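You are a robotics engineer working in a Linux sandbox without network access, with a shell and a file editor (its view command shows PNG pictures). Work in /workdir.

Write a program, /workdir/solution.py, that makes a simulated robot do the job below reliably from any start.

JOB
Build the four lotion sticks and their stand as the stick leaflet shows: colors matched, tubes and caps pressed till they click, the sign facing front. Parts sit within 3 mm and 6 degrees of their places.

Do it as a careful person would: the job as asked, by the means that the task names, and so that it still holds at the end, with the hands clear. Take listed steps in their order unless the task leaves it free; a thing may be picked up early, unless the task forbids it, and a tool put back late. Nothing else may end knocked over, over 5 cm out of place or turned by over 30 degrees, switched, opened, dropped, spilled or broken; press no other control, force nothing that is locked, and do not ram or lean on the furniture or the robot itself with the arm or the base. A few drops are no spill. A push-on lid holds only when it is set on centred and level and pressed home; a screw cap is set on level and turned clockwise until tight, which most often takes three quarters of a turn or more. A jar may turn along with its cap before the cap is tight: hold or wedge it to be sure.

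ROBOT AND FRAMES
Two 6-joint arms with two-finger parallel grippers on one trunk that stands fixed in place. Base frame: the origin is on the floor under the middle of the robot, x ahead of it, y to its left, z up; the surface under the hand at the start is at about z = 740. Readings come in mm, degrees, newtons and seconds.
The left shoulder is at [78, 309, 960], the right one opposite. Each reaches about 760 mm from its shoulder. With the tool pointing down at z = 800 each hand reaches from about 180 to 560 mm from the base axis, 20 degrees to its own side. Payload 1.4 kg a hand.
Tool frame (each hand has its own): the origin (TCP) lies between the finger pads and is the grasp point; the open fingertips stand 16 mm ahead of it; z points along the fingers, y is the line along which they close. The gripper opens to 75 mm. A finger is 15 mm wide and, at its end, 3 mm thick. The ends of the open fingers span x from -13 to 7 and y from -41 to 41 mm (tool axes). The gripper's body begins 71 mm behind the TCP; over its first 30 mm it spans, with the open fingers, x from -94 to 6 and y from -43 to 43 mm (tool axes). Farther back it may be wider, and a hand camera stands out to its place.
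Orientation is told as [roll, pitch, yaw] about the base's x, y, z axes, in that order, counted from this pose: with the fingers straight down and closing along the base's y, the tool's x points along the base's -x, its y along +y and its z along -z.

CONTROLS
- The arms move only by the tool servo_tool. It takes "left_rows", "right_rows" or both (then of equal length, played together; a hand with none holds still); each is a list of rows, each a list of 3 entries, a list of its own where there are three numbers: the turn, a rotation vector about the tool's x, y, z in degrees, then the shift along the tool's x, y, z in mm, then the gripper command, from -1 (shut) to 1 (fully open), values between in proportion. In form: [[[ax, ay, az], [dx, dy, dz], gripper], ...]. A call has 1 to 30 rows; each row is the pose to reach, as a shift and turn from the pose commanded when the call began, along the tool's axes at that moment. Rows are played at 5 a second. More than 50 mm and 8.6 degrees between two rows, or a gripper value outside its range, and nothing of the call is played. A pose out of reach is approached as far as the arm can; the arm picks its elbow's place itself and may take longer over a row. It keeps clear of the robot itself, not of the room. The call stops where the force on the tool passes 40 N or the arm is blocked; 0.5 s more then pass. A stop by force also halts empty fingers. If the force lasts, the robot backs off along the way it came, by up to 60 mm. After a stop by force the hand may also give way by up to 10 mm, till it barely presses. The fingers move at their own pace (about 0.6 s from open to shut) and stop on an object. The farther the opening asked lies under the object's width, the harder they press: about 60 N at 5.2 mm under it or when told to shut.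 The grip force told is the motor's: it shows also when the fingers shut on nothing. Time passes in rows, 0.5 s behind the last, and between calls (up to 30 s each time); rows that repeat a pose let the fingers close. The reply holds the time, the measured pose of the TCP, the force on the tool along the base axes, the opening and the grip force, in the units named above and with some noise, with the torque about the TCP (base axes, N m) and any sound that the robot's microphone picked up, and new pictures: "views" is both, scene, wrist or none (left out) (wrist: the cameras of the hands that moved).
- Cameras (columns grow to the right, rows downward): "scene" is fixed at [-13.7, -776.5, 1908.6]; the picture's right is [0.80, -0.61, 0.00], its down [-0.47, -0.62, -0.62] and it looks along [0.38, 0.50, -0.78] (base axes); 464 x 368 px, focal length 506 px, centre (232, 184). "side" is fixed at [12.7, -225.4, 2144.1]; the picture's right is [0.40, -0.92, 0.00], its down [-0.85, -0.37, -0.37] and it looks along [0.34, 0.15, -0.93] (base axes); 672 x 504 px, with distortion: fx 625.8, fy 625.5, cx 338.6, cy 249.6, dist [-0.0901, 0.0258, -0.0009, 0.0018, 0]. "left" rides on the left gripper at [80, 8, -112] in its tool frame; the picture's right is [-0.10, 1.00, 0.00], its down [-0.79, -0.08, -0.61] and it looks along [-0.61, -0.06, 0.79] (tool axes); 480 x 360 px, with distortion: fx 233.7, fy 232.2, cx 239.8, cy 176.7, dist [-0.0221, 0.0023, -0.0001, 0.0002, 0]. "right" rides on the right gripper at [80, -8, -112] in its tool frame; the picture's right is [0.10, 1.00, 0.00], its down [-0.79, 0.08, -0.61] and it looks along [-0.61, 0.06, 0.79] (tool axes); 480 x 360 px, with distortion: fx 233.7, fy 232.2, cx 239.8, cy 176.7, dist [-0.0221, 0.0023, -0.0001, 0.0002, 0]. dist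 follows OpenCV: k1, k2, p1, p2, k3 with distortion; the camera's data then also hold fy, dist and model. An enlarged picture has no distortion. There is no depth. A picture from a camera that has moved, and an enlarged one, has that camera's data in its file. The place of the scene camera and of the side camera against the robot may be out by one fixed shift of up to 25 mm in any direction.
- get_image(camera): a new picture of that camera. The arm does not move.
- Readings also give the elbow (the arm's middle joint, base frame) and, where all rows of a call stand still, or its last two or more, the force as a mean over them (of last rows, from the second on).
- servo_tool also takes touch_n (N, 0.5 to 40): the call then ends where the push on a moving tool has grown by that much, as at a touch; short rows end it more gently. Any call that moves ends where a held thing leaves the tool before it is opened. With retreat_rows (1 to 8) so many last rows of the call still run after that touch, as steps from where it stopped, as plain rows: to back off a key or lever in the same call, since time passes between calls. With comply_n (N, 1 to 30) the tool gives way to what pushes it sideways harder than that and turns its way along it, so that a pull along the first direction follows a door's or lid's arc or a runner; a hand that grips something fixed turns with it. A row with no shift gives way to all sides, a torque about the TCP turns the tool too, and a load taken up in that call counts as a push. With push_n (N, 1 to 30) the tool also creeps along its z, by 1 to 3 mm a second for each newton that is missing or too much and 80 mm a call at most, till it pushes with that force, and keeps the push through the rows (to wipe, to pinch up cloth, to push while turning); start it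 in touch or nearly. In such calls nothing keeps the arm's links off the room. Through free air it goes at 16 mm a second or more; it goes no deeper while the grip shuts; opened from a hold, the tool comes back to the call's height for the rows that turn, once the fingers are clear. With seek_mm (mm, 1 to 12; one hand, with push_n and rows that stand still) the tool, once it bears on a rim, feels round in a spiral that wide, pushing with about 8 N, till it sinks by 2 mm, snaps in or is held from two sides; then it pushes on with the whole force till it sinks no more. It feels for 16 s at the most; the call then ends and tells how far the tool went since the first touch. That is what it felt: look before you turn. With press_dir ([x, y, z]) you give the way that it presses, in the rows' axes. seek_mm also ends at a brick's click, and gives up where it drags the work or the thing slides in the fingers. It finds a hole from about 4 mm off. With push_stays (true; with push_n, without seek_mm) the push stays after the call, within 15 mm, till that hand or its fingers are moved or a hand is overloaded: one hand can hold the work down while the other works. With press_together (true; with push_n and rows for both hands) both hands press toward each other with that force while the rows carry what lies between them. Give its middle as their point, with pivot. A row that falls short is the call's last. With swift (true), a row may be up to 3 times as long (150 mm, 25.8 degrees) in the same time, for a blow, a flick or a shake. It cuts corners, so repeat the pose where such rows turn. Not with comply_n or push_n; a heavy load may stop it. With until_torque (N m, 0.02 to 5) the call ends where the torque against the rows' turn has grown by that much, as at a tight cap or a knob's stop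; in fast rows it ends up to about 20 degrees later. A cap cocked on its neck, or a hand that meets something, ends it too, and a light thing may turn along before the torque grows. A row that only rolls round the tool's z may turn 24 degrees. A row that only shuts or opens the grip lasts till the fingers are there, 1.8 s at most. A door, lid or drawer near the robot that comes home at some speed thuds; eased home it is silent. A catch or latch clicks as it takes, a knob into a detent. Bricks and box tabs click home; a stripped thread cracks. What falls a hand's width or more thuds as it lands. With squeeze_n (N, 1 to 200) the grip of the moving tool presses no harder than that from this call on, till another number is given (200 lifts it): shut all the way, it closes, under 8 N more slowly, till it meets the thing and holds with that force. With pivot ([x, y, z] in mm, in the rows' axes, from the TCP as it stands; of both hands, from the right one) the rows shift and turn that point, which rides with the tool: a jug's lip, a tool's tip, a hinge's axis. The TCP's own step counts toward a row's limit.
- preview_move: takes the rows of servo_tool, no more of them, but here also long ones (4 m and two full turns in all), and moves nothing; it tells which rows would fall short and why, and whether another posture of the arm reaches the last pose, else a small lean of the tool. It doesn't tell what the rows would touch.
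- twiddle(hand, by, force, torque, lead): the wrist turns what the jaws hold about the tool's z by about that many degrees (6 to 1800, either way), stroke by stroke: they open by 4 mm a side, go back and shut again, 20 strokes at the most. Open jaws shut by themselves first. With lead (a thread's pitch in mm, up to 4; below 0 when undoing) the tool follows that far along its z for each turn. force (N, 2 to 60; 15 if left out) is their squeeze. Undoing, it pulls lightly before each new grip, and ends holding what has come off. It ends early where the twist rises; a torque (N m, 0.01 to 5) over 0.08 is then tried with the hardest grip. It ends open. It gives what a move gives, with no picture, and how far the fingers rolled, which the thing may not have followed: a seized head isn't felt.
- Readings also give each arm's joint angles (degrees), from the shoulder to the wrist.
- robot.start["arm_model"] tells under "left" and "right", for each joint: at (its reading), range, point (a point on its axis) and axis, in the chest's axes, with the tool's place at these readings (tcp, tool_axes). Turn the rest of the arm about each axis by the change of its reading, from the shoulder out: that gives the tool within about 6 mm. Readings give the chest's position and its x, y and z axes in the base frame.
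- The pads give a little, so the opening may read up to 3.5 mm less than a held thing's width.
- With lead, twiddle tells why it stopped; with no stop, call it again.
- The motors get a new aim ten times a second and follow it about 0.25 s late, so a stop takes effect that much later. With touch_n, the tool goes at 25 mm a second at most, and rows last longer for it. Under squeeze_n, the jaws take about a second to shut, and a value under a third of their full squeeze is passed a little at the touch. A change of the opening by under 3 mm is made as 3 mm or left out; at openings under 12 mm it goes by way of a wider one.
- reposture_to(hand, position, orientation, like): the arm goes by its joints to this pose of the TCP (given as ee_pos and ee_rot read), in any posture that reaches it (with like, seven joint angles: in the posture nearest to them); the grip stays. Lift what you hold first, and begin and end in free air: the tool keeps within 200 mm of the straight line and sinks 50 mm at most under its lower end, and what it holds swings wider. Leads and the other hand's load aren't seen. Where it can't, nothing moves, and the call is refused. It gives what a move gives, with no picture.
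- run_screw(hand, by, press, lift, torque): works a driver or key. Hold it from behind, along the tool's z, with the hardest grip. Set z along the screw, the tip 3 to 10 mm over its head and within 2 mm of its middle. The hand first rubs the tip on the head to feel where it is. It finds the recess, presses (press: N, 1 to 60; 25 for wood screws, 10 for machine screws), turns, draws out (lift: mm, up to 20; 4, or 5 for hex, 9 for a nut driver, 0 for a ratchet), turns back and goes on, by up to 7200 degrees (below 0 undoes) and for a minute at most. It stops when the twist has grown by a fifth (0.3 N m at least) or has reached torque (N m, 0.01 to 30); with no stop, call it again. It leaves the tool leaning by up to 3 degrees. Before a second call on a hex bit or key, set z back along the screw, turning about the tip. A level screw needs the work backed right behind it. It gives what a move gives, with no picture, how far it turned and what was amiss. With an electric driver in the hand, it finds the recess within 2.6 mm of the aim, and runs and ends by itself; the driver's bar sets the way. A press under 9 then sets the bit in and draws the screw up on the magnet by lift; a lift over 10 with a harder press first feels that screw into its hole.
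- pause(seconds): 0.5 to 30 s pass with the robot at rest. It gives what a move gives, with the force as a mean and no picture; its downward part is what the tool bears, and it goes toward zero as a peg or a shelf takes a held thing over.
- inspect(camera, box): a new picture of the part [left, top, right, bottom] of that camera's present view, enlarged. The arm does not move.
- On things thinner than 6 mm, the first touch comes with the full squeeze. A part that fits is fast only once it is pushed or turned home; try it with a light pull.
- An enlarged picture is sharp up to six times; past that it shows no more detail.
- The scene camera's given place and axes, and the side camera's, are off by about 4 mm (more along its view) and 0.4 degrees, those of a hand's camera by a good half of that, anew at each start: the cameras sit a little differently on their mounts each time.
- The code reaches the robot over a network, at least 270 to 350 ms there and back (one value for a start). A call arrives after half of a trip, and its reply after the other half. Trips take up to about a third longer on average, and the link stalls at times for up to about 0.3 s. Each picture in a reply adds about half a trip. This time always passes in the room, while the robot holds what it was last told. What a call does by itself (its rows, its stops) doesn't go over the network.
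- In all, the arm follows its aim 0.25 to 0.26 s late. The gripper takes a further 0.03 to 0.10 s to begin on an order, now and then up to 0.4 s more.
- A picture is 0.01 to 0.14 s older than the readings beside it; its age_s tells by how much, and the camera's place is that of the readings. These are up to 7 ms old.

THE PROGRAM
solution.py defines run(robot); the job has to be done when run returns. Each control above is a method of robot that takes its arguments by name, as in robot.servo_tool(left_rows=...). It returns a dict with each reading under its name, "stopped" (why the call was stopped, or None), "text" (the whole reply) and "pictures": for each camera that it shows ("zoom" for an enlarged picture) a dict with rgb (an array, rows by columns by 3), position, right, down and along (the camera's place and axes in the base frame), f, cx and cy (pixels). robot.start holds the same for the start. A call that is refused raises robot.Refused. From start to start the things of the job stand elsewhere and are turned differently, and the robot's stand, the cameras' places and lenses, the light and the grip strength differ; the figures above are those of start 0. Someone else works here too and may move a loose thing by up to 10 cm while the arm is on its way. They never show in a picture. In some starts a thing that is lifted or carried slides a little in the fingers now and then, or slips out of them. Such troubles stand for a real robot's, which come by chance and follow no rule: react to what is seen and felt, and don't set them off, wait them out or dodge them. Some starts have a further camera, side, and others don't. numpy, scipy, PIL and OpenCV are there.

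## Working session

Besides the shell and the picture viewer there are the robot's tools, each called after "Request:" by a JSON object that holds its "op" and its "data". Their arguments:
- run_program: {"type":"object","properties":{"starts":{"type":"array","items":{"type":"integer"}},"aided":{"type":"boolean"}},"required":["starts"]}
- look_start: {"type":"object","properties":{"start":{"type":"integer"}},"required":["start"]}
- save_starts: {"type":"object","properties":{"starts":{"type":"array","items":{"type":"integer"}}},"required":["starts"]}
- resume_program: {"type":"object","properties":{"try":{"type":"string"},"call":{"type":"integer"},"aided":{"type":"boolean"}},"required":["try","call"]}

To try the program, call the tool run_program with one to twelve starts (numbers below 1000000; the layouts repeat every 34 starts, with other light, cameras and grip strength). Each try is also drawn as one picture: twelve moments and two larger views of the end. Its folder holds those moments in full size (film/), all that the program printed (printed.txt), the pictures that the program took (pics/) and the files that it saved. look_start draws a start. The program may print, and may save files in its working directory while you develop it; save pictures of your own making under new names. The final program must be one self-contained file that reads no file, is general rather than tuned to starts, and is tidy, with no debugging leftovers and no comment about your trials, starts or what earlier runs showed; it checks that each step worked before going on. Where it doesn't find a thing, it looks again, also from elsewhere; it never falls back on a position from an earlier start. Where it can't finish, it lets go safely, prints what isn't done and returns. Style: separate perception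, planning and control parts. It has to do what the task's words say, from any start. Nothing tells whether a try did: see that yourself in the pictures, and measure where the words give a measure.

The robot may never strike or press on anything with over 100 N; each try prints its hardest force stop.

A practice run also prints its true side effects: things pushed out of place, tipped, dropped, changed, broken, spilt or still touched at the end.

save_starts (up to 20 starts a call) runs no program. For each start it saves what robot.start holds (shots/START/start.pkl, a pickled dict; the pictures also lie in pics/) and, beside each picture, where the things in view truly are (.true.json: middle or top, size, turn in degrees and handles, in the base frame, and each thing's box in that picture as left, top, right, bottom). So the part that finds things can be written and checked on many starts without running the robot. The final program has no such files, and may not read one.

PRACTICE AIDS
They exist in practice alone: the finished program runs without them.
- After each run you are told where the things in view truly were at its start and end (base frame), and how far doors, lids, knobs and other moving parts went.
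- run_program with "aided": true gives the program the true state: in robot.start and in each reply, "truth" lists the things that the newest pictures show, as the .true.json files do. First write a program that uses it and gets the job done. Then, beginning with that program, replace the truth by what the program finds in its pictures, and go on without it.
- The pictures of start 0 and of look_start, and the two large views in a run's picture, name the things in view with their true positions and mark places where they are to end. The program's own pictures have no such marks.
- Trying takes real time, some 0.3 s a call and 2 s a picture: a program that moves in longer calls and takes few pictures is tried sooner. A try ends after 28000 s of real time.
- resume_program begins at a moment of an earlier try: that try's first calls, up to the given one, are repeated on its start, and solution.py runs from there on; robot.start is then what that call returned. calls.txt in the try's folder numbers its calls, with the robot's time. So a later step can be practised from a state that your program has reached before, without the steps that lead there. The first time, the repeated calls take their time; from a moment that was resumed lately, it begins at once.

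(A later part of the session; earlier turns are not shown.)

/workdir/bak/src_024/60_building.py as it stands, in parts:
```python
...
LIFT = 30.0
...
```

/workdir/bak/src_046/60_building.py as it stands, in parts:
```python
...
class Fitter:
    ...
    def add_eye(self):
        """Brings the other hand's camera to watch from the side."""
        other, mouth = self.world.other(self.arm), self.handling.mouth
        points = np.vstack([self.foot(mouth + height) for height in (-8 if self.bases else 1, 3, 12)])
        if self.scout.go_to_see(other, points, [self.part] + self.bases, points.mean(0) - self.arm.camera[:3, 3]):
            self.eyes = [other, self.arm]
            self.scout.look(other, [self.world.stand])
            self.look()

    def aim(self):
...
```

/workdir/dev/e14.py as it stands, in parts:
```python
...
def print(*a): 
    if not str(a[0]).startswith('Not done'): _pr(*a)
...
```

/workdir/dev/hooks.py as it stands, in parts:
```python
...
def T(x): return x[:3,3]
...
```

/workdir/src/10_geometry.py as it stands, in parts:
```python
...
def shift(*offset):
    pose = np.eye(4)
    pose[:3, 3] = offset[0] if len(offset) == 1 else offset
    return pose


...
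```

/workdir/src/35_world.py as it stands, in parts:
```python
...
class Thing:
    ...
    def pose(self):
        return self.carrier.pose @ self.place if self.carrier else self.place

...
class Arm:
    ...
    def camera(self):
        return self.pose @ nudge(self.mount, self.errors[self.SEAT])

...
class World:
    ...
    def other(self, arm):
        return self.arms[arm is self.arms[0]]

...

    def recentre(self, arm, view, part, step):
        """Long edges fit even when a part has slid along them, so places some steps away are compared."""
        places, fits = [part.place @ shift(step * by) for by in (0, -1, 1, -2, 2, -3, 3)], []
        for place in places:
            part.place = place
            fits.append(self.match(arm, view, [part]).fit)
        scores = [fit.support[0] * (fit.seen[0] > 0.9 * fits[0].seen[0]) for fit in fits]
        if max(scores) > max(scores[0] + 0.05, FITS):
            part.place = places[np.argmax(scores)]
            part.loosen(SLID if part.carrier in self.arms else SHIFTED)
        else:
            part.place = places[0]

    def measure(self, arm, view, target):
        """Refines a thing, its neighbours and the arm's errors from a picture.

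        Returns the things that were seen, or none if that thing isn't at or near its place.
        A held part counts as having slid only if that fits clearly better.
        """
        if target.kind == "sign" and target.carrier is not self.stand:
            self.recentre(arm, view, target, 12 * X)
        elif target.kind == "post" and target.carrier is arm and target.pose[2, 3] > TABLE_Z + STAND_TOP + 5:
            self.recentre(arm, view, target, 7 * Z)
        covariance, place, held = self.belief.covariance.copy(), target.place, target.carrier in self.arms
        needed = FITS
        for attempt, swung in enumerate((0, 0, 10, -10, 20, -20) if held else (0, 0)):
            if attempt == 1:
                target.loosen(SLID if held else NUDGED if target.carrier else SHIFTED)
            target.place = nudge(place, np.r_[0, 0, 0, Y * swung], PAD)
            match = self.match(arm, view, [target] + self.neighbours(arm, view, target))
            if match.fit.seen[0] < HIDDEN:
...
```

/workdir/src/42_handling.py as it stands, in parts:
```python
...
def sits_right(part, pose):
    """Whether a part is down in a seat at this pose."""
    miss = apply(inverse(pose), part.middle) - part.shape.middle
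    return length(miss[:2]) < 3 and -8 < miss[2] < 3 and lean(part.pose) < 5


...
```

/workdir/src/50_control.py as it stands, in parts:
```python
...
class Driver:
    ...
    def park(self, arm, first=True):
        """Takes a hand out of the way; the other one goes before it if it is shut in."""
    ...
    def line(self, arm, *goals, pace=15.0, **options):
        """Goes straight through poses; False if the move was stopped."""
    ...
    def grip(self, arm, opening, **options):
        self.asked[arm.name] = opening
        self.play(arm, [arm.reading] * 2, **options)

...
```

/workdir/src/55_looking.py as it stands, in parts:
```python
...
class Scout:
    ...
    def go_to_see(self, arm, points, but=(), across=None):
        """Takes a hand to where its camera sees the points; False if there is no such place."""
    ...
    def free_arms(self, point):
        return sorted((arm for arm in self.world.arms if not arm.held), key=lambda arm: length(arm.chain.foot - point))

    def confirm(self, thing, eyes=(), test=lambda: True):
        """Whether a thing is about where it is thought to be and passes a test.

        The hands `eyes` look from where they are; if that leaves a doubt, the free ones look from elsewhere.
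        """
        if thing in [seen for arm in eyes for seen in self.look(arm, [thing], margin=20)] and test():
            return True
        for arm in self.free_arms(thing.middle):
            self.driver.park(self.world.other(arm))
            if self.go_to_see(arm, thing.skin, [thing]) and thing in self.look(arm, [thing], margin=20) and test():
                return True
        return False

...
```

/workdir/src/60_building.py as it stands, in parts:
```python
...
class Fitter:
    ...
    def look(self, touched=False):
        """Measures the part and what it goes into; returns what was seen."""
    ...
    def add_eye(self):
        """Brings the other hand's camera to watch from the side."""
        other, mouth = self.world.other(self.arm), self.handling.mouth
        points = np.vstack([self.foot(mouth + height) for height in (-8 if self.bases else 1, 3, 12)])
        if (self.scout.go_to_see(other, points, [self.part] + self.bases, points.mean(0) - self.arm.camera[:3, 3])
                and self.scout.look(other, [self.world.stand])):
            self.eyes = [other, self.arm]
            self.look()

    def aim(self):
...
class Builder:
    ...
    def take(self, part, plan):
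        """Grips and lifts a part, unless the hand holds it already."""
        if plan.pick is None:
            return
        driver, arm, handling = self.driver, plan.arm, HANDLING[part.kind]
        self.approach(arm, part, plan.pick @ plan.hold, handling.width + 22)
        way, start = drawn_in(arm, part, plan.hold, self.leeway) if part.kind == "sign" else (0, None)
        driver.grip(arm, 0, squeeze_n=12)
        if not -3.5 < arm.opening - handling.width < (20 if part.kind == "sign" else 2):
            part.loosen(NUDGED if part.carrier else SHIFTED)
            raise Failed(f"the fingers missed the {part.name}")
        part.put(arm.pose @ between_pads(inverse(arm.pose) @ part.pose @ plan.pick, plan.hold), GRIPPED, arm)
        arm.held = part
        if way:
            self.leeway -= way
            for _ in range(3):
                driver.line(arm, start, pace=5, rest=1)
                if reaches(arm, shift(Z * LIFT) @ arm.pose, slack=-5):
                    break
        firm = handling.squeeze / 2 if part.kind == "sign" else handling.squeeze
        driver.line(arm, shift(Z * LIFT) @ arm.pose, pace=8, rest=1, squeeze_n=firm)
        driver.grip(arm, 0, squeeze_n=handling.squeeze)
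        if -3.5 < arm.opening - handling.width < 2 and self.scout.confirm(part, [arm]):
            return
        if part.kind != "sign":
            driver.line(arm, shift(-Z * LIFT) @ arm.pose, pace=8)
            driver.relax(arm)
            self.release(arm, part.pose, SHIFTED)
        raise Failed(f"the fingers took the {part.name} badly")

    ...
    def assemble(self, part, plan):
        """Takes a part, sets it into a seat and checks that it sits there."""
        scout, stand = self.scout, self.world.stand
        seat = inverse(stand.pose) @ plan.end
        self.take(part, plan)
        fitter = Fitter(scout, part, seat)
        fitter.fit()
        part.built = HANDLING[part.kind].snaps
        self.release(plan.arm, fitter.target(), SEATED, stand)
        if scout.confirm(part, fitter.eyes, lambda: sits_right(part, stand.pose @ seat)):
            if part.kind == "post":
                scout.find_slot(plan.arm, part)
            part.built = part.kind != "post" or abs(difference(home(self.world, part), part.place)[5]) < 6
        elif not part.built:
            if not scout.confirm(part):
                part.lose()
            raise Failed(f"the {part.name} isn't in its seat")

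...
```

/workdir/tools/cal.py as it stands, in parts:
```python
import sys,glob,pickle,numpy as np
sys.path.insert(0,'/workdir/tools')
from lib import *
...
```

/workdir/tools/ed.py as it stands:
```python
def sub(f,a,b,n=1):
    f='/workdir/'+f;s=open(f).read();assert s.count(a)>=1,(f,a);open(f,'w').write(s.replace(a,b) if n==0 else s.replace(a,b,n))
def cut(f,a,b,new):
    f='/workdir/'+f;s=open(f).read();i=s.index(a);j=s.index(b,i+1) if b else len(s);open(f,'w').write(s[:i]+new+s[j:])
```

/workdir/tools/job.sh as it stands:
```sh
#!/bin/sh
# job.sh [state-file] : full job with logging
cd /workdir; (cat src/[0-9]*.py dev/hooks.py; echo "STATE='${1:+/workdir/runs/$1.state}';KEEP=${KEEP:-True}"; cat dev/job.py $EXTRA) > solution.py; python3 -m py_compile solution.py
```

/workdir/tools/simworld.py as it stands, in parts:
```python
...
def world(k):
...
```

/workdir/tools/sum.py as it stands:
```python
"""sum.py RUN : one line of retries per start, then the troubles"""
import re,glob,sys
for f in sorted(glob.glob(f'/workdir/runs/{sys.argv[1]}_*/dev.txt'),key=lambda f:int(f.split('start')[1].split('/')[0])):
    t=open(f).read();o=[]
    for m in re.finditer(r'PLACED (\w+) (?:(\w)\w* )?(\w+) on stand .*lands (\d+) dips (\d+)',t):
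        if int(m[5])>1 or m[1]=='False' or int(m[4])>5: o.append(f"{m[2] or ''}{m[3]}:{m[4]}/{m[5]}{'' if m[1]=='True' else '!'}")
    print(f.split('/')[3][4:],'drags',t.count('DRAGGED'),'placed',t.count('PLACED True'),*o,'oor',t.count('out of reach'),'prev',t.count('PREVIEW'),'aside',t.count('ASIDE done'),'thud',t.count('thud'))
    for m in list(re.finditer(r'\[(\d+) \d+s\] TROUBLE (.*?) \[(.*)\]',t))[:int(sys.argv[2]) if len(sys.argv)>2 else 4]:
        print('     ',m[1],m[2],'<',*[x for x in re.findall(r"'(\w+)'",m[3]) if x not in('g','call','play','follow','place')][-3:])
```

```bash
cd /workdir && cat > /tmp/e3.py <<'EOF'
import sys; sys.path.insert(0,'/workdir/tools')
from ed import sub,cut
sub('src/35_world.py','''    def recentre(self, arm, view, part, step):
        """Long edges fit even when a part has slid along them, so places some steps away are compared."""
        places, fits = [part.place @ shift(step * by) for by in (0, -1, 1, -2, 2, -3, 3)], []
''','''    def recentre(self, arm, view, part, along, slides):
        """Long edges fit even when a part has slid along them, so other places are compared."""
        places, fits = [part.place @ shift(along * by) for by in (0, *slides)], []
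''')
sub('src/35_world.py','self.recentre(arm, view, target, 12 * X)','self.recentre(arm, view, target, X, (-12, 12, -24, 24, -36, 36))')
sub('src/35_world.py','self.recentre(arm, view, target, 7 * Z)','self.recentre(arm, view, target, -Z, (7, 14, 21, 28))')
sub('src/60_building.py','''        if (self.scout.go_to_see(other, points, [self.part] + self.bases, points.mean(0) - self.arm.camera[:3, 3])
                and self.scout.look(other, [self.world.stand])):
            self.eyes = [other, self.arm]
            self.look()
''','''        if self.scout.go_to_see(other, points, [self.part] + self.bases, points.mean(0) - self.arm.camera[:3, 3]):
            self.eyes = [other, self.arm]
            self.scout.look(other, [self.world.stand])
            self.look()
''')
sub('src/60_building.py','''        if scout.confirm(part, fitter.eyes, lambda: sits_right(part, stand.pose @ seat)):
''','''        eyes = [arm for arm in fitter.eyes if part.kind != "sign" or arm is not plan.arm]
        if scout.confirm(part, eyes, lambda: sits_right(part, stand.pose @ seat)):
''')
sub('src/55_looking.py','''        for arm in self.free_arms(thing.middle):
            self.driver.park(self.world.other(arm))
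            if self.go_to_see(arm, thing.skin, [thing]) and thing in self.look(arm, [thing], margin=20) and test():
                return True
''','''        edgewise = thing.pose[:3, 0] if thing.kind == "sign" else None
        for arm in self.free_arms(thing.middle):
            self.driver.park(self.world.other(arm))
            if (self.go_to_see(arm, thing.skin, [thing], edgewise) and thing in self.look(arm, [thing], margin=20)
                    and test()):
                return True
''')
EOF
python3 /tmp/e3.py; grep -h "add_eye sign\|aim sign\|press sign" runs/0{36,38,47}_start*/dev.txt | awk '{print $3,$5}' | sort | uniq -c
```

```text
      7 add_eye 221
      8 add_eye 321
     22 aim 110
     16 aim 221
     18 aim 321
      1 press 100
      1 press 110
      6 press 221
      1 press 311
      8 press 321
```

```bash
cd /workdir && grep -c "aim sign 110" runs/0{36,38,47}_start*/dev.txt | grep -v ":0"; grep -h "add_eye sign" -B12 runs/0{36,38,47}_start*/dev.txt | grep "  L n=" | cut -c1-130
```

```text
runs/047_start35/dev.txt:2
runs/047_start39/dev.txt:20
```

```bash
cd /workdir && for f in runs/0{36,38,47}_start*/dev.txt; do echo $f $(awk '/===== sign/{f=1} f' $f | grep "  L n=" | sed -n 2p | grep -o "at \[[^]]*\]") $(awk '/===== sign/{f=1} f' $f | awk '/  L n=/{n++} n==2' | grep -m1 "fit.* Sta:" | grep -o "Sta:[0-9.]*\|seen [0-9.]*" | head -2); done
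```

```text
runs/036_start36/dev.txt at [ 172.4 87.7 1041.3] Sta:0.92 seen 0.10
runs/036_start37/dev.txt at [ 210. 61.7 1073.8] Sta:0.93 seen 0.15
runs/036_start38/dev.txt at [ 179.3 81.9 1041.9] Sta:0.90 seen 0.08
runs/036_start47/dev.txt at [ 216. 54.8 1020. ] Sta:0.82 seen 0.03
runs/036_start48/dev.txt at [ 246.5 142.2 1039.4] Sta:0.94 seen 0.22
runs/036_start51/dev.txt at [ 242.9 148. 1041. ] Sta:0.90 seen 0.21
runs/038_start40/dev.txt at [ 205.3 57.4 1078.3] Sta:0.93 seen 0.12
runs/038_start43/dev.txt at [ 217. 56. 1021.] Sta:0.78 seen 0.03
runs/038_start45/dev.txt at [ 247.2 138.1 1041.3] Sta:0.88 seen 0.22
runs/038_start46/dev.txt at [ 246.1 141.8 1041.3] Sta:0.90 seen 0.21
runs/038_start49/dev.txt
runs/038_start50/dev.txt at [ 213.9 57.6 1015. ] Sta:0.83 seen 0.04
runs/047_start35/dev.txt at [ 212.2 53.1 1017.1] Sta:0.81 seen 0.03
runs/047_start39/dev.txt at [ 208.6 55.4 1020.3] Sta:0.83 seen 0.04
runs/047_start41/dev.txt at [ 202.6 58.9 1075.1] Sta:0.93 seen 0.17
runs/047_start44/dev.txt at [ 244.2 140.9 1038.8] Sta:0.91 seen 0.23
runs/047_start52/dev.txt at [ 164.1 86.2 1039.3] Sta:0.94 seen 0.18
runs/047_start53/dev.txt at [ 291. 152.7 1042.7] Sta:0.96 seen 0.17
```

```bash
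cd /workdir && sed -n '700,709p' runs/047_start44/calls.txt | cut -c1-200; cat > solution.py <<'EOF'
import numpy as np
from scipy.spatial.transform import Rotation as R
def run(robot):
    s=robot.start
    rot=R.from_euler('xyz',s['left_ee_rot'],degrees=True).as_matrix()@np.diag([-1,1,-1])
    up=rot.T@np.array([0,0,1.])
    def show(r,n):
        print(n,np.round(r['left_ee_pos'],1),r['left_ft_force'],r['left_gripper_width'],r['left_finger_force'],r['stopped'])
    def truth():
        r=robot.get_image(camera='left')
        print([ (t.get('name'),t.get('middle')) for t in r['truth'] if 'post' in str(t.get('name'))])
    show(s,'start');truth()
    show(robot.servo_tool(left_rows=[[[0,0,0],[0,0,0],-1]]*2,squeeze_n=40),'grip')
    show(robot.servo_tool(left_rows=[[[0,0,0],(up*h).tolist(),-1] for h in (8,16,24,32,40,40)]),'lift');truth()
EOF
```

```text
700 1041.2 s inspect
701 1042.9 s servo_tool
702 1043.2 s inspect
703 1044.6 s servo_tool
704 1045.6 s servo_tool
705 1048.4 s servo_tool
706 1050.5 s servo_tool
707 1051.7 s servo_tool
708 1052.0 s inspect
709 1053.2 s preview_move
```

Request:
{"op": "resume_program", "data": {"try": "047_start44", "call": 705, "aided": true}}

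```text
start 44: the program ran to its end; ended at 1053 s after 4 calls; force stops 0; side effects: stick post0 is still touched; picture: runs/048_start44/film.png
truly, at the start (base frame, mm): counter stand middle [478.0, -74.0, 755.0], turned -95.0 degrees; purple twist dial middle [463.0, 203.0, 772.0], turned -86.0 degrees; purple balm refill middle [520.0, -493.0, 774.0], turned -94.0 degrees; green twist dial middle [455.0, 335.0, 772.0], turned -86.0 degrees; green balm refill middle [530.0, -361.0, 774.0], turned -94.0 degrees; orange twist dial middle [467.0, 137.0, 772.0], turned -86.0 degrees; orange balm refill middle [525.0, -427.0, 774.0], turned -94.0 degrees; blue twist dial middle [459.0, 269.0, 772.0], turned -86.0 degrees; blue balm refill middle [535.0, -295.0, 774.0], turned -94.0 degrees; slotted post middle [627.0, 296.0, 820.0], turned -86.0 degrees; slotted post middle [634.0, 196.0, 820.0], turned -86.0 degrees; wooden sign middle [622.0, -401.0, 775.0], turned -94.0 degrees; purple tube middle [534.0, 273.0, 771.0], turned -86.0 degrees; purple cap middle [460.0, -290.0, 760.0], turned -94.0 degrees; green tube middle [542.0, 142.0, 771.0], turned -86.0 degrees; green cap middle [450.0, -421.0, 760.0], turned -94.0 degrees
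truly, at the end (base frame, mm): counter stand middle [295.0, -25.0, 755.0], turned -90.0 degrees; purple twist dial middle [283.0, 62.0, 790.0], turned -115.0 degrees; purple balm refill middle [283.0, 63.0, 817.0], turned -19.0 degrees; green twist dial middle [284.0, 4.0, 790.0], turned -147.0 degrees; green balm refill middle [284.0, 3.0, 817.0], turned -42.0 degrees; orange twist dial middle [284.0, -54.0, 790.0], turned -132.0 degrees; orange balm refill middle [285.0, -53.0, 817.0], turned -36.0 degrees; blue twist dial middle [285.0, -112.0, 790.0], turned -146.0 degrees; blue balm refill middle [285.0, -112.0, 817.0], turned -45.0 degrees; slotted post middle [629.0, 296.0, 857.0], turned -87.0 degrees; slotted post middle [330.0, 75.0, 826.0], turned -89.0 degrees; wooden sign middle [622.0, -401.0, 775.0], turned -94.0 degrees; purple tube middle [283.0, 62.0, 807.0], turned -99.0 degrees; purple cap middle [283.0, 62.0, 838.0], turned -33.0 degrees; green tube middle [284.0, 4.0, 807.0], turned -91.0 degrees; green cap middle [284.0, 4.0, 838.0], turned -18.0 degrees
start [626.  293.5 869.8] [1.1, -0.2, -0.3] 15.5 14.7 None
[('slotted post', None), ('slotted post', None)]
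grip [625.9 293.6 869.8] [0.2, 0.6, -0.1] 15.3 32.4 None
lift [627.1 293.1 911.9] [0.2, -0.3, -0.2] 15.3 32.2 None
[('slotted post', None), ('slotted post', None)]
```

```bash
cd /workdir && cat > /tmp/e4.py <<'EOF'
import sys; sys.path.insert(0,'/workdir/tools')
from ed import sub,cut
sub('src/60_building.py','''        firm = handling.squeeze / 2 if part.kind == "sign" else handling.squeeze
        driver.line(arm, shift(Z * LIFT) @ arm.pose, pace=8, rest=1, squeeze_n=firm)
        driver.grip(arm, 0, squeeze_n=handling.squeeze)
''','''        driver.grip(arm, 0, squeeze_n=handling.squeeze / (2 if part.kind == "sign" else 1))
        driver.line(arm, shift(Z * LIFT) @ arm.pose, pace=8, rest=1)
        driver.grip(arm, 0, squeeze_n=handling.squeeze)
''')
EOF
python3 /tmp/e4.py; KEEP=False tools/job.sh
```

```text
(no output)
```

Request:
{"op": "run_program", "data": {"starts": [68,69,70,71,72,73]}}

```text
start 68: the program ran to its end; ended at 1367 s after 939 calls; force stops 0; side effects: none; picture: runs/049_start68/film.png
truly, at the start (base frame, mm): counter stand middle [567.0, -139.0, 755.0], turned -89.0 degrees; purple twist dial middle [489.0, 224.0, 772.0], turned -92.0 degrees; purple balm refill middle [556.0, -540.0, 774.0], turned -95.0 degrees; green twist dial middle [492.0, 356.0, 772.0], turned -92.0 degrees; green balm refill middle [567.0, -408.0, 774.0], turned -95.0 degrees; orange twist dial middle [487.0, 158.0, 772.0], turned -92.0 degrees; orange balm refill middle [562.0, -474.0, 774.0], turned -95.0 degrees; blue twist dial middle [491.0, 290.0, 772.0], turned -92.0 degrees; blue balm refill middle [573.0, -343.0, 774.0], turned -95.0 degrees; slotted post middle [661.0, 303.0, 820.0], turned -92.0 degrees; slotted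 post middle [658.0, 203.0, 820.0], turned -92.0 degrees; wooden sign middle [659.0, -449.0, 775.0], turned -95.0 degrees; purple tube middle [566.0, 288.0, 771.0], turned -92.0 degrees; purple cap middle [498.0, -336.0, 760.0], turned -95.0 degrees; green tube middle [562.0, 156.0, 771.0], turned -92.0 degrees; green cap middle [487.0, -468.0, 760.0], turned -95.0 degrees
truly, at the end (base frame, mm): counter stand middle [288.0, -21.0, 755.0], turned -91.0 degrees; purple twist dial middle [278.0, 67.0, 790.0], turned -119.0 degrees; purple balm refill middle [278.0, 67.0, 817.0], turned -5.0 degrees; green twist dial middle [278.0, 8.0, 790.0], turned -152.0 degrees; green balm refill middle [278.0, 9.0, 817.0], turned -18.0 degrees; orange twist dial middle [277.0, -50.0, 790.0], turned -140.0 degrees; orange balm refill middle [277.0, -49.0, 817.0], turned -36.0 degrees; blue twist dial middle [276.0, -108.0, 790.0], turned -150.0 degrees; blue balm refill middle [276.0, -108.0, 817.0], turned -49.0 degrees; slotted post middle [322.0, -121.0, 826.0], turned 90.0 degrees; slotted post middle [325.0, 78.0, 826.0], turned -91.0 degrees; wooden sign middle [323.0, -21.0, 881.0], turned -91.0 degrees; purple tube middle [278.0, 67.0, 807.0], turned -88.0 degrees; purple cap middle [278.0, 67.0, 838.0], turned -36.0 degrees; green tube middle [278.0, 8.0, 807.0], turned -91.0 degrees; green cap middle [278.0, 8.0, 838.0], turned -20.0 degrees
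All parts are in place.
939 calls 1366s cpu 203

start 69: the program ran to its end; ended at 1241 s after 823 calls; force stops 0; side effects: none; picture: runs/049_start69/film.png
truly, at the start (base frame, mm): counter stand middle [534.0, -133.0, 755.0], turned -173.0 degrees; purple twist dial middle [443.0, 148.0, 772.0], turned -96.0 degrees; purple balm refill middle [543.0, -500.0, 774.0], turned -98.0 degrees; green twist dial middle [457.0, 279.0, 772.0], turned -96.0 degrees; green balm refill middle [562.0, -369.0, 774.0], turned -98.0 degrees; orange twist dial middle [436.0, 82.0, 772.0], turned -96.0 degrees; orange balm refill middle [552.0, -434.0, 774.0], turned -98.0 degrees; blue twist dial middle [450.0, 213.0, 772.0], turned -96.0 degrees; blue balm refill middle [571.0, -304.0, 774.0], turned -98.0 degrees; slotted post middle [621.0, 212.0, 820.0], turned -96.0 degrees; slotted post middle [610.0, 112.0, 820.0], turned -96.0 degrees; wooden sign middle [651.0, -415.0, 775.0], turned -98.0 degrees; purple tube middle [525.0, 205.0, 771.0], turned -96.0 degrees; purple cap middle [497.0, -293.0, 760.0], turned -98.0 degrees; green tube middle [510.0, 74.0, 771.0], turned -96.0 degrees; green cap middle [478.0, -423.0, 760.0], turned -98.0 degrees
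truly, at the end (base frame, mm): counter stand middle [290.0, -19.0, 755.0], turned -91.0 degrees; purple twist dial middle [281.0, 69.0, 790.0], turned -126.0 degrees; purple balm refill middle [281.0, 69.0, 817.0], turned -24.0 degrees; green twist dial middle [280.0, 10.0, 790.0], turned -141.0 degrees; green balm refill middle [280.0, 10.0, 817.0], turned -38.0 degrees; orange twist dial middle [278.0, -48.0, 790.0], turned -125.0 degrees; orange balm refill middle [278.0, -47.0, 817.0], turned -41.0 degrees; blue twist dial middle [277.0, -106.0, 790.0], turned -140.0 degrees; blue balm refill middle [278.0, -106.0, 817.0], turned -51.0 degrees; slotted post middle [328.0, 80.0, 826.0], turned -91.0 degrees; slotted post middle [324.0, -120.0, 826.0], turned 90.0 degrees; wooden sign middle [325.0, -20.0, 881.0], turned -91.0 degrees; purple tube middle [281.0, 69.0, 807.0], turned -91.0 degrees; purple cap middle [281.0, 69.0, 838.0], turned -39.0 degrees; green tube middle [280.0, 10.0, 807.0], turned -90.0 degrees; green cap middle [280.0, 10.0, 838.0], turned -22.0 degrees
All parts are in place.
823 calls 1240s cpu 197

start 70: the program ran to its end; ended at 1324 s after 863 calls; force stops 0; side effects: none; picture: runs/049_start70/film.png
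truly, at the start (base frame, mm): counter stand middle [544.0, -2.0, 755.0], turned -83.0 degrees; purple twist dial middle [442.0, 318.0, 772.0], turned -91.0 degrees; purple balm refill middle [502.0, -409.0, 774.0], turned -89.0 degrees; green twist dial middle [444.0, 450.0, 772.0], turned -91.0 degrees; green balm refill middle [501.0, -277.0, 774.0], turned -89.0 degrees; orange twist dial middle [442.0, 252.0, 772.0], turned -91.0 degrees; orange balm refill middle [502.0, -343.0, 774.0], turned -89.0 degrees; blue twist dial middle [443.0, 384.0, 772.0], turned -91.0 degrees; blue balm refill middle [500.0, -211.0, 774.0], turned -89.0 degrees; slotted post middle [613.0, 400.0, 820.0], turned -91.0 degrees; slotted post middle [612.0, 300.0, 820.0], turned -91.0 degrees; wooden sign middle [596.0, -310.0, 775.0], turned -89.0 degrees; purple tube middle [518.0, 383.0, 771.0], turned -91.0 degrees; purple cap middle [425.0, -212.0, 760.0], turned -89.0 degrees; green tube middle [517.0, 251.0, 771.0], turned -91.0 degrees; green cap middle [427.0, -344.0, 760.0], turned -89.0 degrees
truly, at the end (base frame, mm): counter stand middle [296.0, -9.0, 755.0], turned -90.0 degrees; purple twist dial middle [284.0, 78.0, 790.0], turned -136.0 degrees; purple balm refill middle [284.0, 78.0, 817.0], turned -14.0 degrees; green twist dial middle [285.0, 20.0, 790.0], turned -151.0 degrees; green balm refill middle [284.0, 20.0, 817.0], turned -30.0 degrees; orange twist dial middle [285.0, -38.0, 790.0], turned -150.0 degrees; orange balm refill middle [284.0, -38.0, 817.0], turned -44.0 degrees; blue twist dial middle [285.0, -96.0, 790.0], turned -166.0 degrees; blue balm refill middle [285.0, -96.0, 817.0], turned -54.0 degrees; slotted post middle [331.0, -110.0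, 826.0], turned 91.0 degrees; slotted post middle [331.0, 91.0, 826.0], turned -90.0 degrees; wooden sign middle [330.0, -9.0, 881.0], turned -90.0 degrees; purple tube middle [284.0, 78.0, 807.0], turned -101.0 degrees; purple cap middle [284.0, 78.0, 838.0], turned -44.0 degrees; green tube middle [285.0, 20.0, 807.0], turned -91.0 degrees; green cap middle [285.0, 20.0, 838.0], turned -29.0 degrees
the orange tube isn't where it was
All parts are in place.
863 calls 1324s cpu 176

start 71: the program ran to its end; ended at 1287 s after 888 calls; force stops 0; side effects: none; picture: runs/049_start71/film.png
truly, at the start (base frame, mm): counter stand middle [501.0, -13.0, 755.0], turned 17.0 degrees; purple twist dial middle [439.0, 271.0, 772.0], turned -94.0 degrees; purple balm refill middle [545.0, -428.0, 774.0], turned -88.0 degrees; green twist dial middle [448.0, 402.0, 772.0], turned -94.0 degrees; green balm refill middle [539.0, -296.0, 774.0], turned -88.0 degrees; orange twist dial middle [435.0, 205.0, 772.0], turned -94.0 degrees; orange balm refill middle [542.0, -362.0, 774.0], turned -88.0 degrees; blue twist dial middle [443.0, 337.0, 772.0], turned -94.0 degrees; blue balm refill middle [537.0, -230.0, 774.0], turned -88.0 degrees; slotted post middle [614.0, 343.0, 820.0], turned -94.0 degrees; slotted post middle [608.0, 243.0, 820.0], turned -94.0 degrees; wooden sign middle [636.0, -325.0, 775.0], turned -88.0 degrees; purple tube middle [518.0, 332.0, 771.0], turned -94.0 degrees; purple cap middle [462.0, -233.0, 760.0], turned -88.0 degrees; green tube middle [510.0, 200.0, 771.0], turned -94.0 degrees; green cap middle [467.0, -365.0, 760.0], turned -88.0 degrees
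truly, at the end (base frame, mm): counter stand middle [315.0, -9.0, 755.0], turned -87.0 degrees; purple twist dial middle [298.0, 79.0, 790.0], turned -136.0 degrees; purple balm refill middle [298.0, 78.0, 817.0], turned -15.0 degrees; green twist dial middle [302.0, 20.0, 790.0], turned -165.0 degrees; green balm refill middle [302.0, 20.0, 817.0], turned -31.0 degrees; orange twist dial middle [305.0, -38.0, 790.0], turned -136.0 degrees; orange balm refill middle [305.0, -38.0, 817.0], turned -24.0 degrees; blue twist dial middle [308.0, -96.0, 790.0], turned -150.0 degrees; blue balm refill middle [308.0, -95.0, 817.0], turned -73.0 degrees; slotted post middle [344.0, 94.0, 826.0], turned -87.0 degrees; slotted post middle [355.0, -106.0, 826.0], turned 95.0 degrees; wooden sign middle [350.0, -6.0, 881.0], turned -86.0 degrees; purple tube middle [298.0, 79.0, 807.0], turned -87.0 degrees; purple cap middle [298.0, 79.0, 838.0], turned -39.0 degrees; green tube middle [302.0, 20.0, 807.0], turned -88.0 degrees; green cap middle [302.0, 20.0, 838.0], turned -26.0 degrees
the green tube isn't where it was
All parts are in place.
888 calls 1287s cpu 206

start 72: the program ran to its end; ended at 1172 s after 828 calls; force stops 0; side effects: none; picture: runs/049_start72/film.png
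truly, at the start (base frame, mm): counter stand middle [484.0, 14.0, 755.0], turned -56.0 degrees; purple twist dial middle [467.0, 298.0, 772.0], turned -91.0 degrees; purple balm refill middle [547.0, -434.0, 774.0], turned -89.0 degrees; green twist dial middle [470.0, 430.0, 772.0], turned -91.0 degrees; green balm refill middle [544.0, -302.0, 774.0], turned -89.0 degrees; orange twist dial middle [465.0, 233.0, 772.0], turned -91.0 degrees; orange balm refill middle [545.0, -368.0, 774.0], turned -89.0 degrees; blue twist dial middle [469.0, 364.0, 772.0], turned -91.0 degrees; blue balm refill middle [542.0, -236.0, 774.0], turned -89.0 degrees; slotted post middle [639.0, 377.0, 820.0], turned -91.0 degrees; slotted post middle [636.0, 277.0, 820.0], turned -91.0 degrees; wooden sign middle [640.0, -333.0, 775.0], turned -89.0 degrees; purple tube middle [544.0, 363.0, 771.0], turned -91.0 degrees; purple cap middle [467.0, -238.0, 760.0], turned -89.0 degrees; green tube middle [540.0, 231.0, 771.0], turned -91.0 degrees; green cap middle [470.0, -370.0, 760.0], turned -89.0 degrees
truly, at the end (base frame, mm): counter stand middle [288.0, -18.0, 755.0], turned -91.0 degrees; purple twist dial middle [278.0, 70.0, 790.0], turned -138.0 degrees; purple balm refill middle [278.0, 70.0, 817.0], turned -14.0 degrees; green twist dial middle [278.0, 11.0, 790.0], turned -150.0 degrees; green balm refill middle [278.0, 12.0, 817.0], turned -31.0 degrees; orange twist dial middle [276.0, -47.0, 790.0], turned -137.0 degrees; orange balm refill middle [277.0, -46.0, 817.0], turned -46.0 degrees; blue twist dial middle [276.0, -104.0, 790.0], turned -170.0 degrees; blue balm refill middle [276.0, -104.0, 817.0], turned -57.0 degrees; slotted post middle [322.0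, -119.0, 826.0], turned 89.0 degrees; slotted post middle [325.0, 81.0, 826.0], turned -91.0 degrees; wooden sign middle [324.0, -18.0, 881.0], turned -91.0 degrees; purple tube middle [278.0, 70.0, 807.0], turned -91.0 degrees; purple cap middle [278.0, 70.0, 838.0], turned -43.0 degrees; green tube middle [278.0, 11.0, 807.0], turned -90.0 degrees; green cap middle [278.0, 11.0, 838.0], turned -15.0 degrees
All parts are in place.
828 calls 1171s cpu 169

start 73: the program ran to its end; ended at 1250 s after 836 calls; force stops 0; side effects: none; picture: runs/049_start73/film.png
truly, at the start (base frame, mm): counter stand middle [555.0, -50.0, 755.0], turned -95.0 degrees; purple twist dial middle [470.0, 242.0, 772.0], turned -71.0 degrees; purple balm refill middle [491.0, -462.0, 774.0], turned -100.0 degrees; green twist dial middle [426.0, 366.0, 772.0], turned -71.0 degrees; green balm refill middle [514.0, -332.0, 774.0], turned -100.0 degrees; orange twist dial middle [492.0, 180.0, 772.0], turned -71.0 degrees; orange balm refill middle [502.0, -397.0, 774.0], turned -100.0 degrees; blue twist dial middle [448.0, 304.0, 772.0], turned -71.0 degrees; blue balm refill middle [525.0, -267.0, 774.0], turned -100.0 degrees; slotted post middle [602.0, 377.0, 820.0], turned -71.0 degrees; slotted post middle [636.0, 282.0, 820.0], turned -71.0 degrees; wooden sign middle [601.0, -381.0, 775.0], turned -100.0 degrees; purple tube middle [519.0, 329.0, 771.0], turned -71.0 degrees; purple cap middle [451.0, -254.0, 760.0], turned -100.0 degrees; green tube middle [563.0, 205.0, 771.0], turned -71.0 degrees; green cap middle [428.0, -384.0, 760.0], turned -100.0 degrees
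truly, at the end (base frame, mm): counter stand middle [290.0, -19.0, 755.0], turned -91.0 degrees; purple twist dial middle [280.0, 69.0, 790.0], turned -117.0 degrees; purple balm refill middle [280.0, 69.0, 817.0], turned -26.0 degrees; green twist dial middle [279.0, 11.0, 790.0], turned -130.0 degrees; green balm refill middle [280.0, 11.0, 817.0], turned -44.0 degrees; orange twist dial middle [278.0, -47.0, 790.0], turned -115.0 degrees; orange balm refill middle [277.0, -47.0, 817.0], turned -45.0 degrees; blue twist dial middle [276.0, -105.0, 790.0], turned -133.0 degrees; blue balm refill middle [276.0, -105.0, 817.0], turned -55.0 degrees; slotted post middle [323.0, -119.0, 826.0], turned 89.0 degrees; slotted post middle [327.0, 80.0, 826.0], turned -91.0 degrees; wooden sign middle [324.0, -20.0, 881.0], turned -91.0 degrees; purple tube middle [280.0, 69.0, 807.0], turned -91.0 degrees; purple cap middle [280.0, 69.0, 838.0], turned -41.0 degrees; green tube middle [279.0, 11.0, 807.0], turned -90.0 degrees; green cap middle [279.0, 11.0, 838.0], turned -25.0 degrees
All parts are in place.
836 calls 1250s cpu 183
```

```bash
cd /workdir; python3 tools/sum.py 049; cat /tmp/held.py | head -30
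```

```text
start68 drags 1 placed 19 gtube:7/1 gcap:6/1 ocap:4/2 spost:7/3! oor 0 prev 0 aside 0 thud 0
start69 drags 1 placed 19 spost:3/1! oor 0 prev 0 aside 0 thud 0
start70 drags 1 placed 19 pcap:5/2 spost:1/1! sign:3/2 oor 0 prev 0 aside 0 thud 0
      261 the orange tube isn't where it was < assemble take approach
start71 drags 1 placed 19 ocap:3/2 bcap:3/2 fpost:7/1 spost:2/1! oor 0 prev 0 aside 0 thud 0
      225 the green tube isn't where it was < assemble take approach
start72 drags 1 placed 19 spost:2/1! oor 0 prev 0 aside 0 thud 0
start73 drags 1 placed 19 spost:1/1! oor 0 prev 0 aside 0 thud 0
import re,glob,numpy as np,collections
H={'dial':42,'tube':30,'refill':49,'cap':20,'post':122,'sign':52}
D=collections.defaultdict(list)
for f in sorted(glob.glob('runs/0[23]*/dev.txt')):
    t=open(f).read()
    if f<'runs/026': continue
    for blk in t.split('===== ')[1:]:
        m=re.match(r'(?:\w+ )?(\w+) (left|right) tilt (\d+)',blk);h=re.search(r'\[(\d+) \d+s\] held \[([^\]]*)\]',blk)
        if not m or not h or 'squeeze_n=12' not in blk[:h.start()]: continue
        k=m[1];p=np.array(h[2].split(),float)-(-2,0,6);d=np.hypot(p[0],p[2])-H[k]
        if k=='dial' and f<'runs/031': continue
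        D[k].append((d,f[5:16],h[1]))
for k,v in D.items():
    d=np.array([x[0] for x in v]);print(k,len(d),'pct',np.percentile(d,[1,10,50,90,99]).round(1),[(round(a),b,c) for a,b,c in v if abs(a-np.median(d))>5.5])
```

```bash
cd /workdir && ls runs/049_start68 | grep -v state | head -20; ls runs/049_start68/film | head -30; ls runs/049_start68/pics | tail -4; ls runs/049_start68/pics | wc -l
```

```text
calls.txt
dev.txt
film
film.png
fit
moves.txt
pics
printed.txt
solution.py
00_0s.png
01_50s.png
02_85s.png
03_136s.png
04_213s.png
05_333s.png
06_461s.png
07_636s.png
08_786s.png
09_970s.png
10_1135s.png
11_1367s.png
995_zoom.json
995_zoom.png
999_zoom.json
999_zoom.png
776
```

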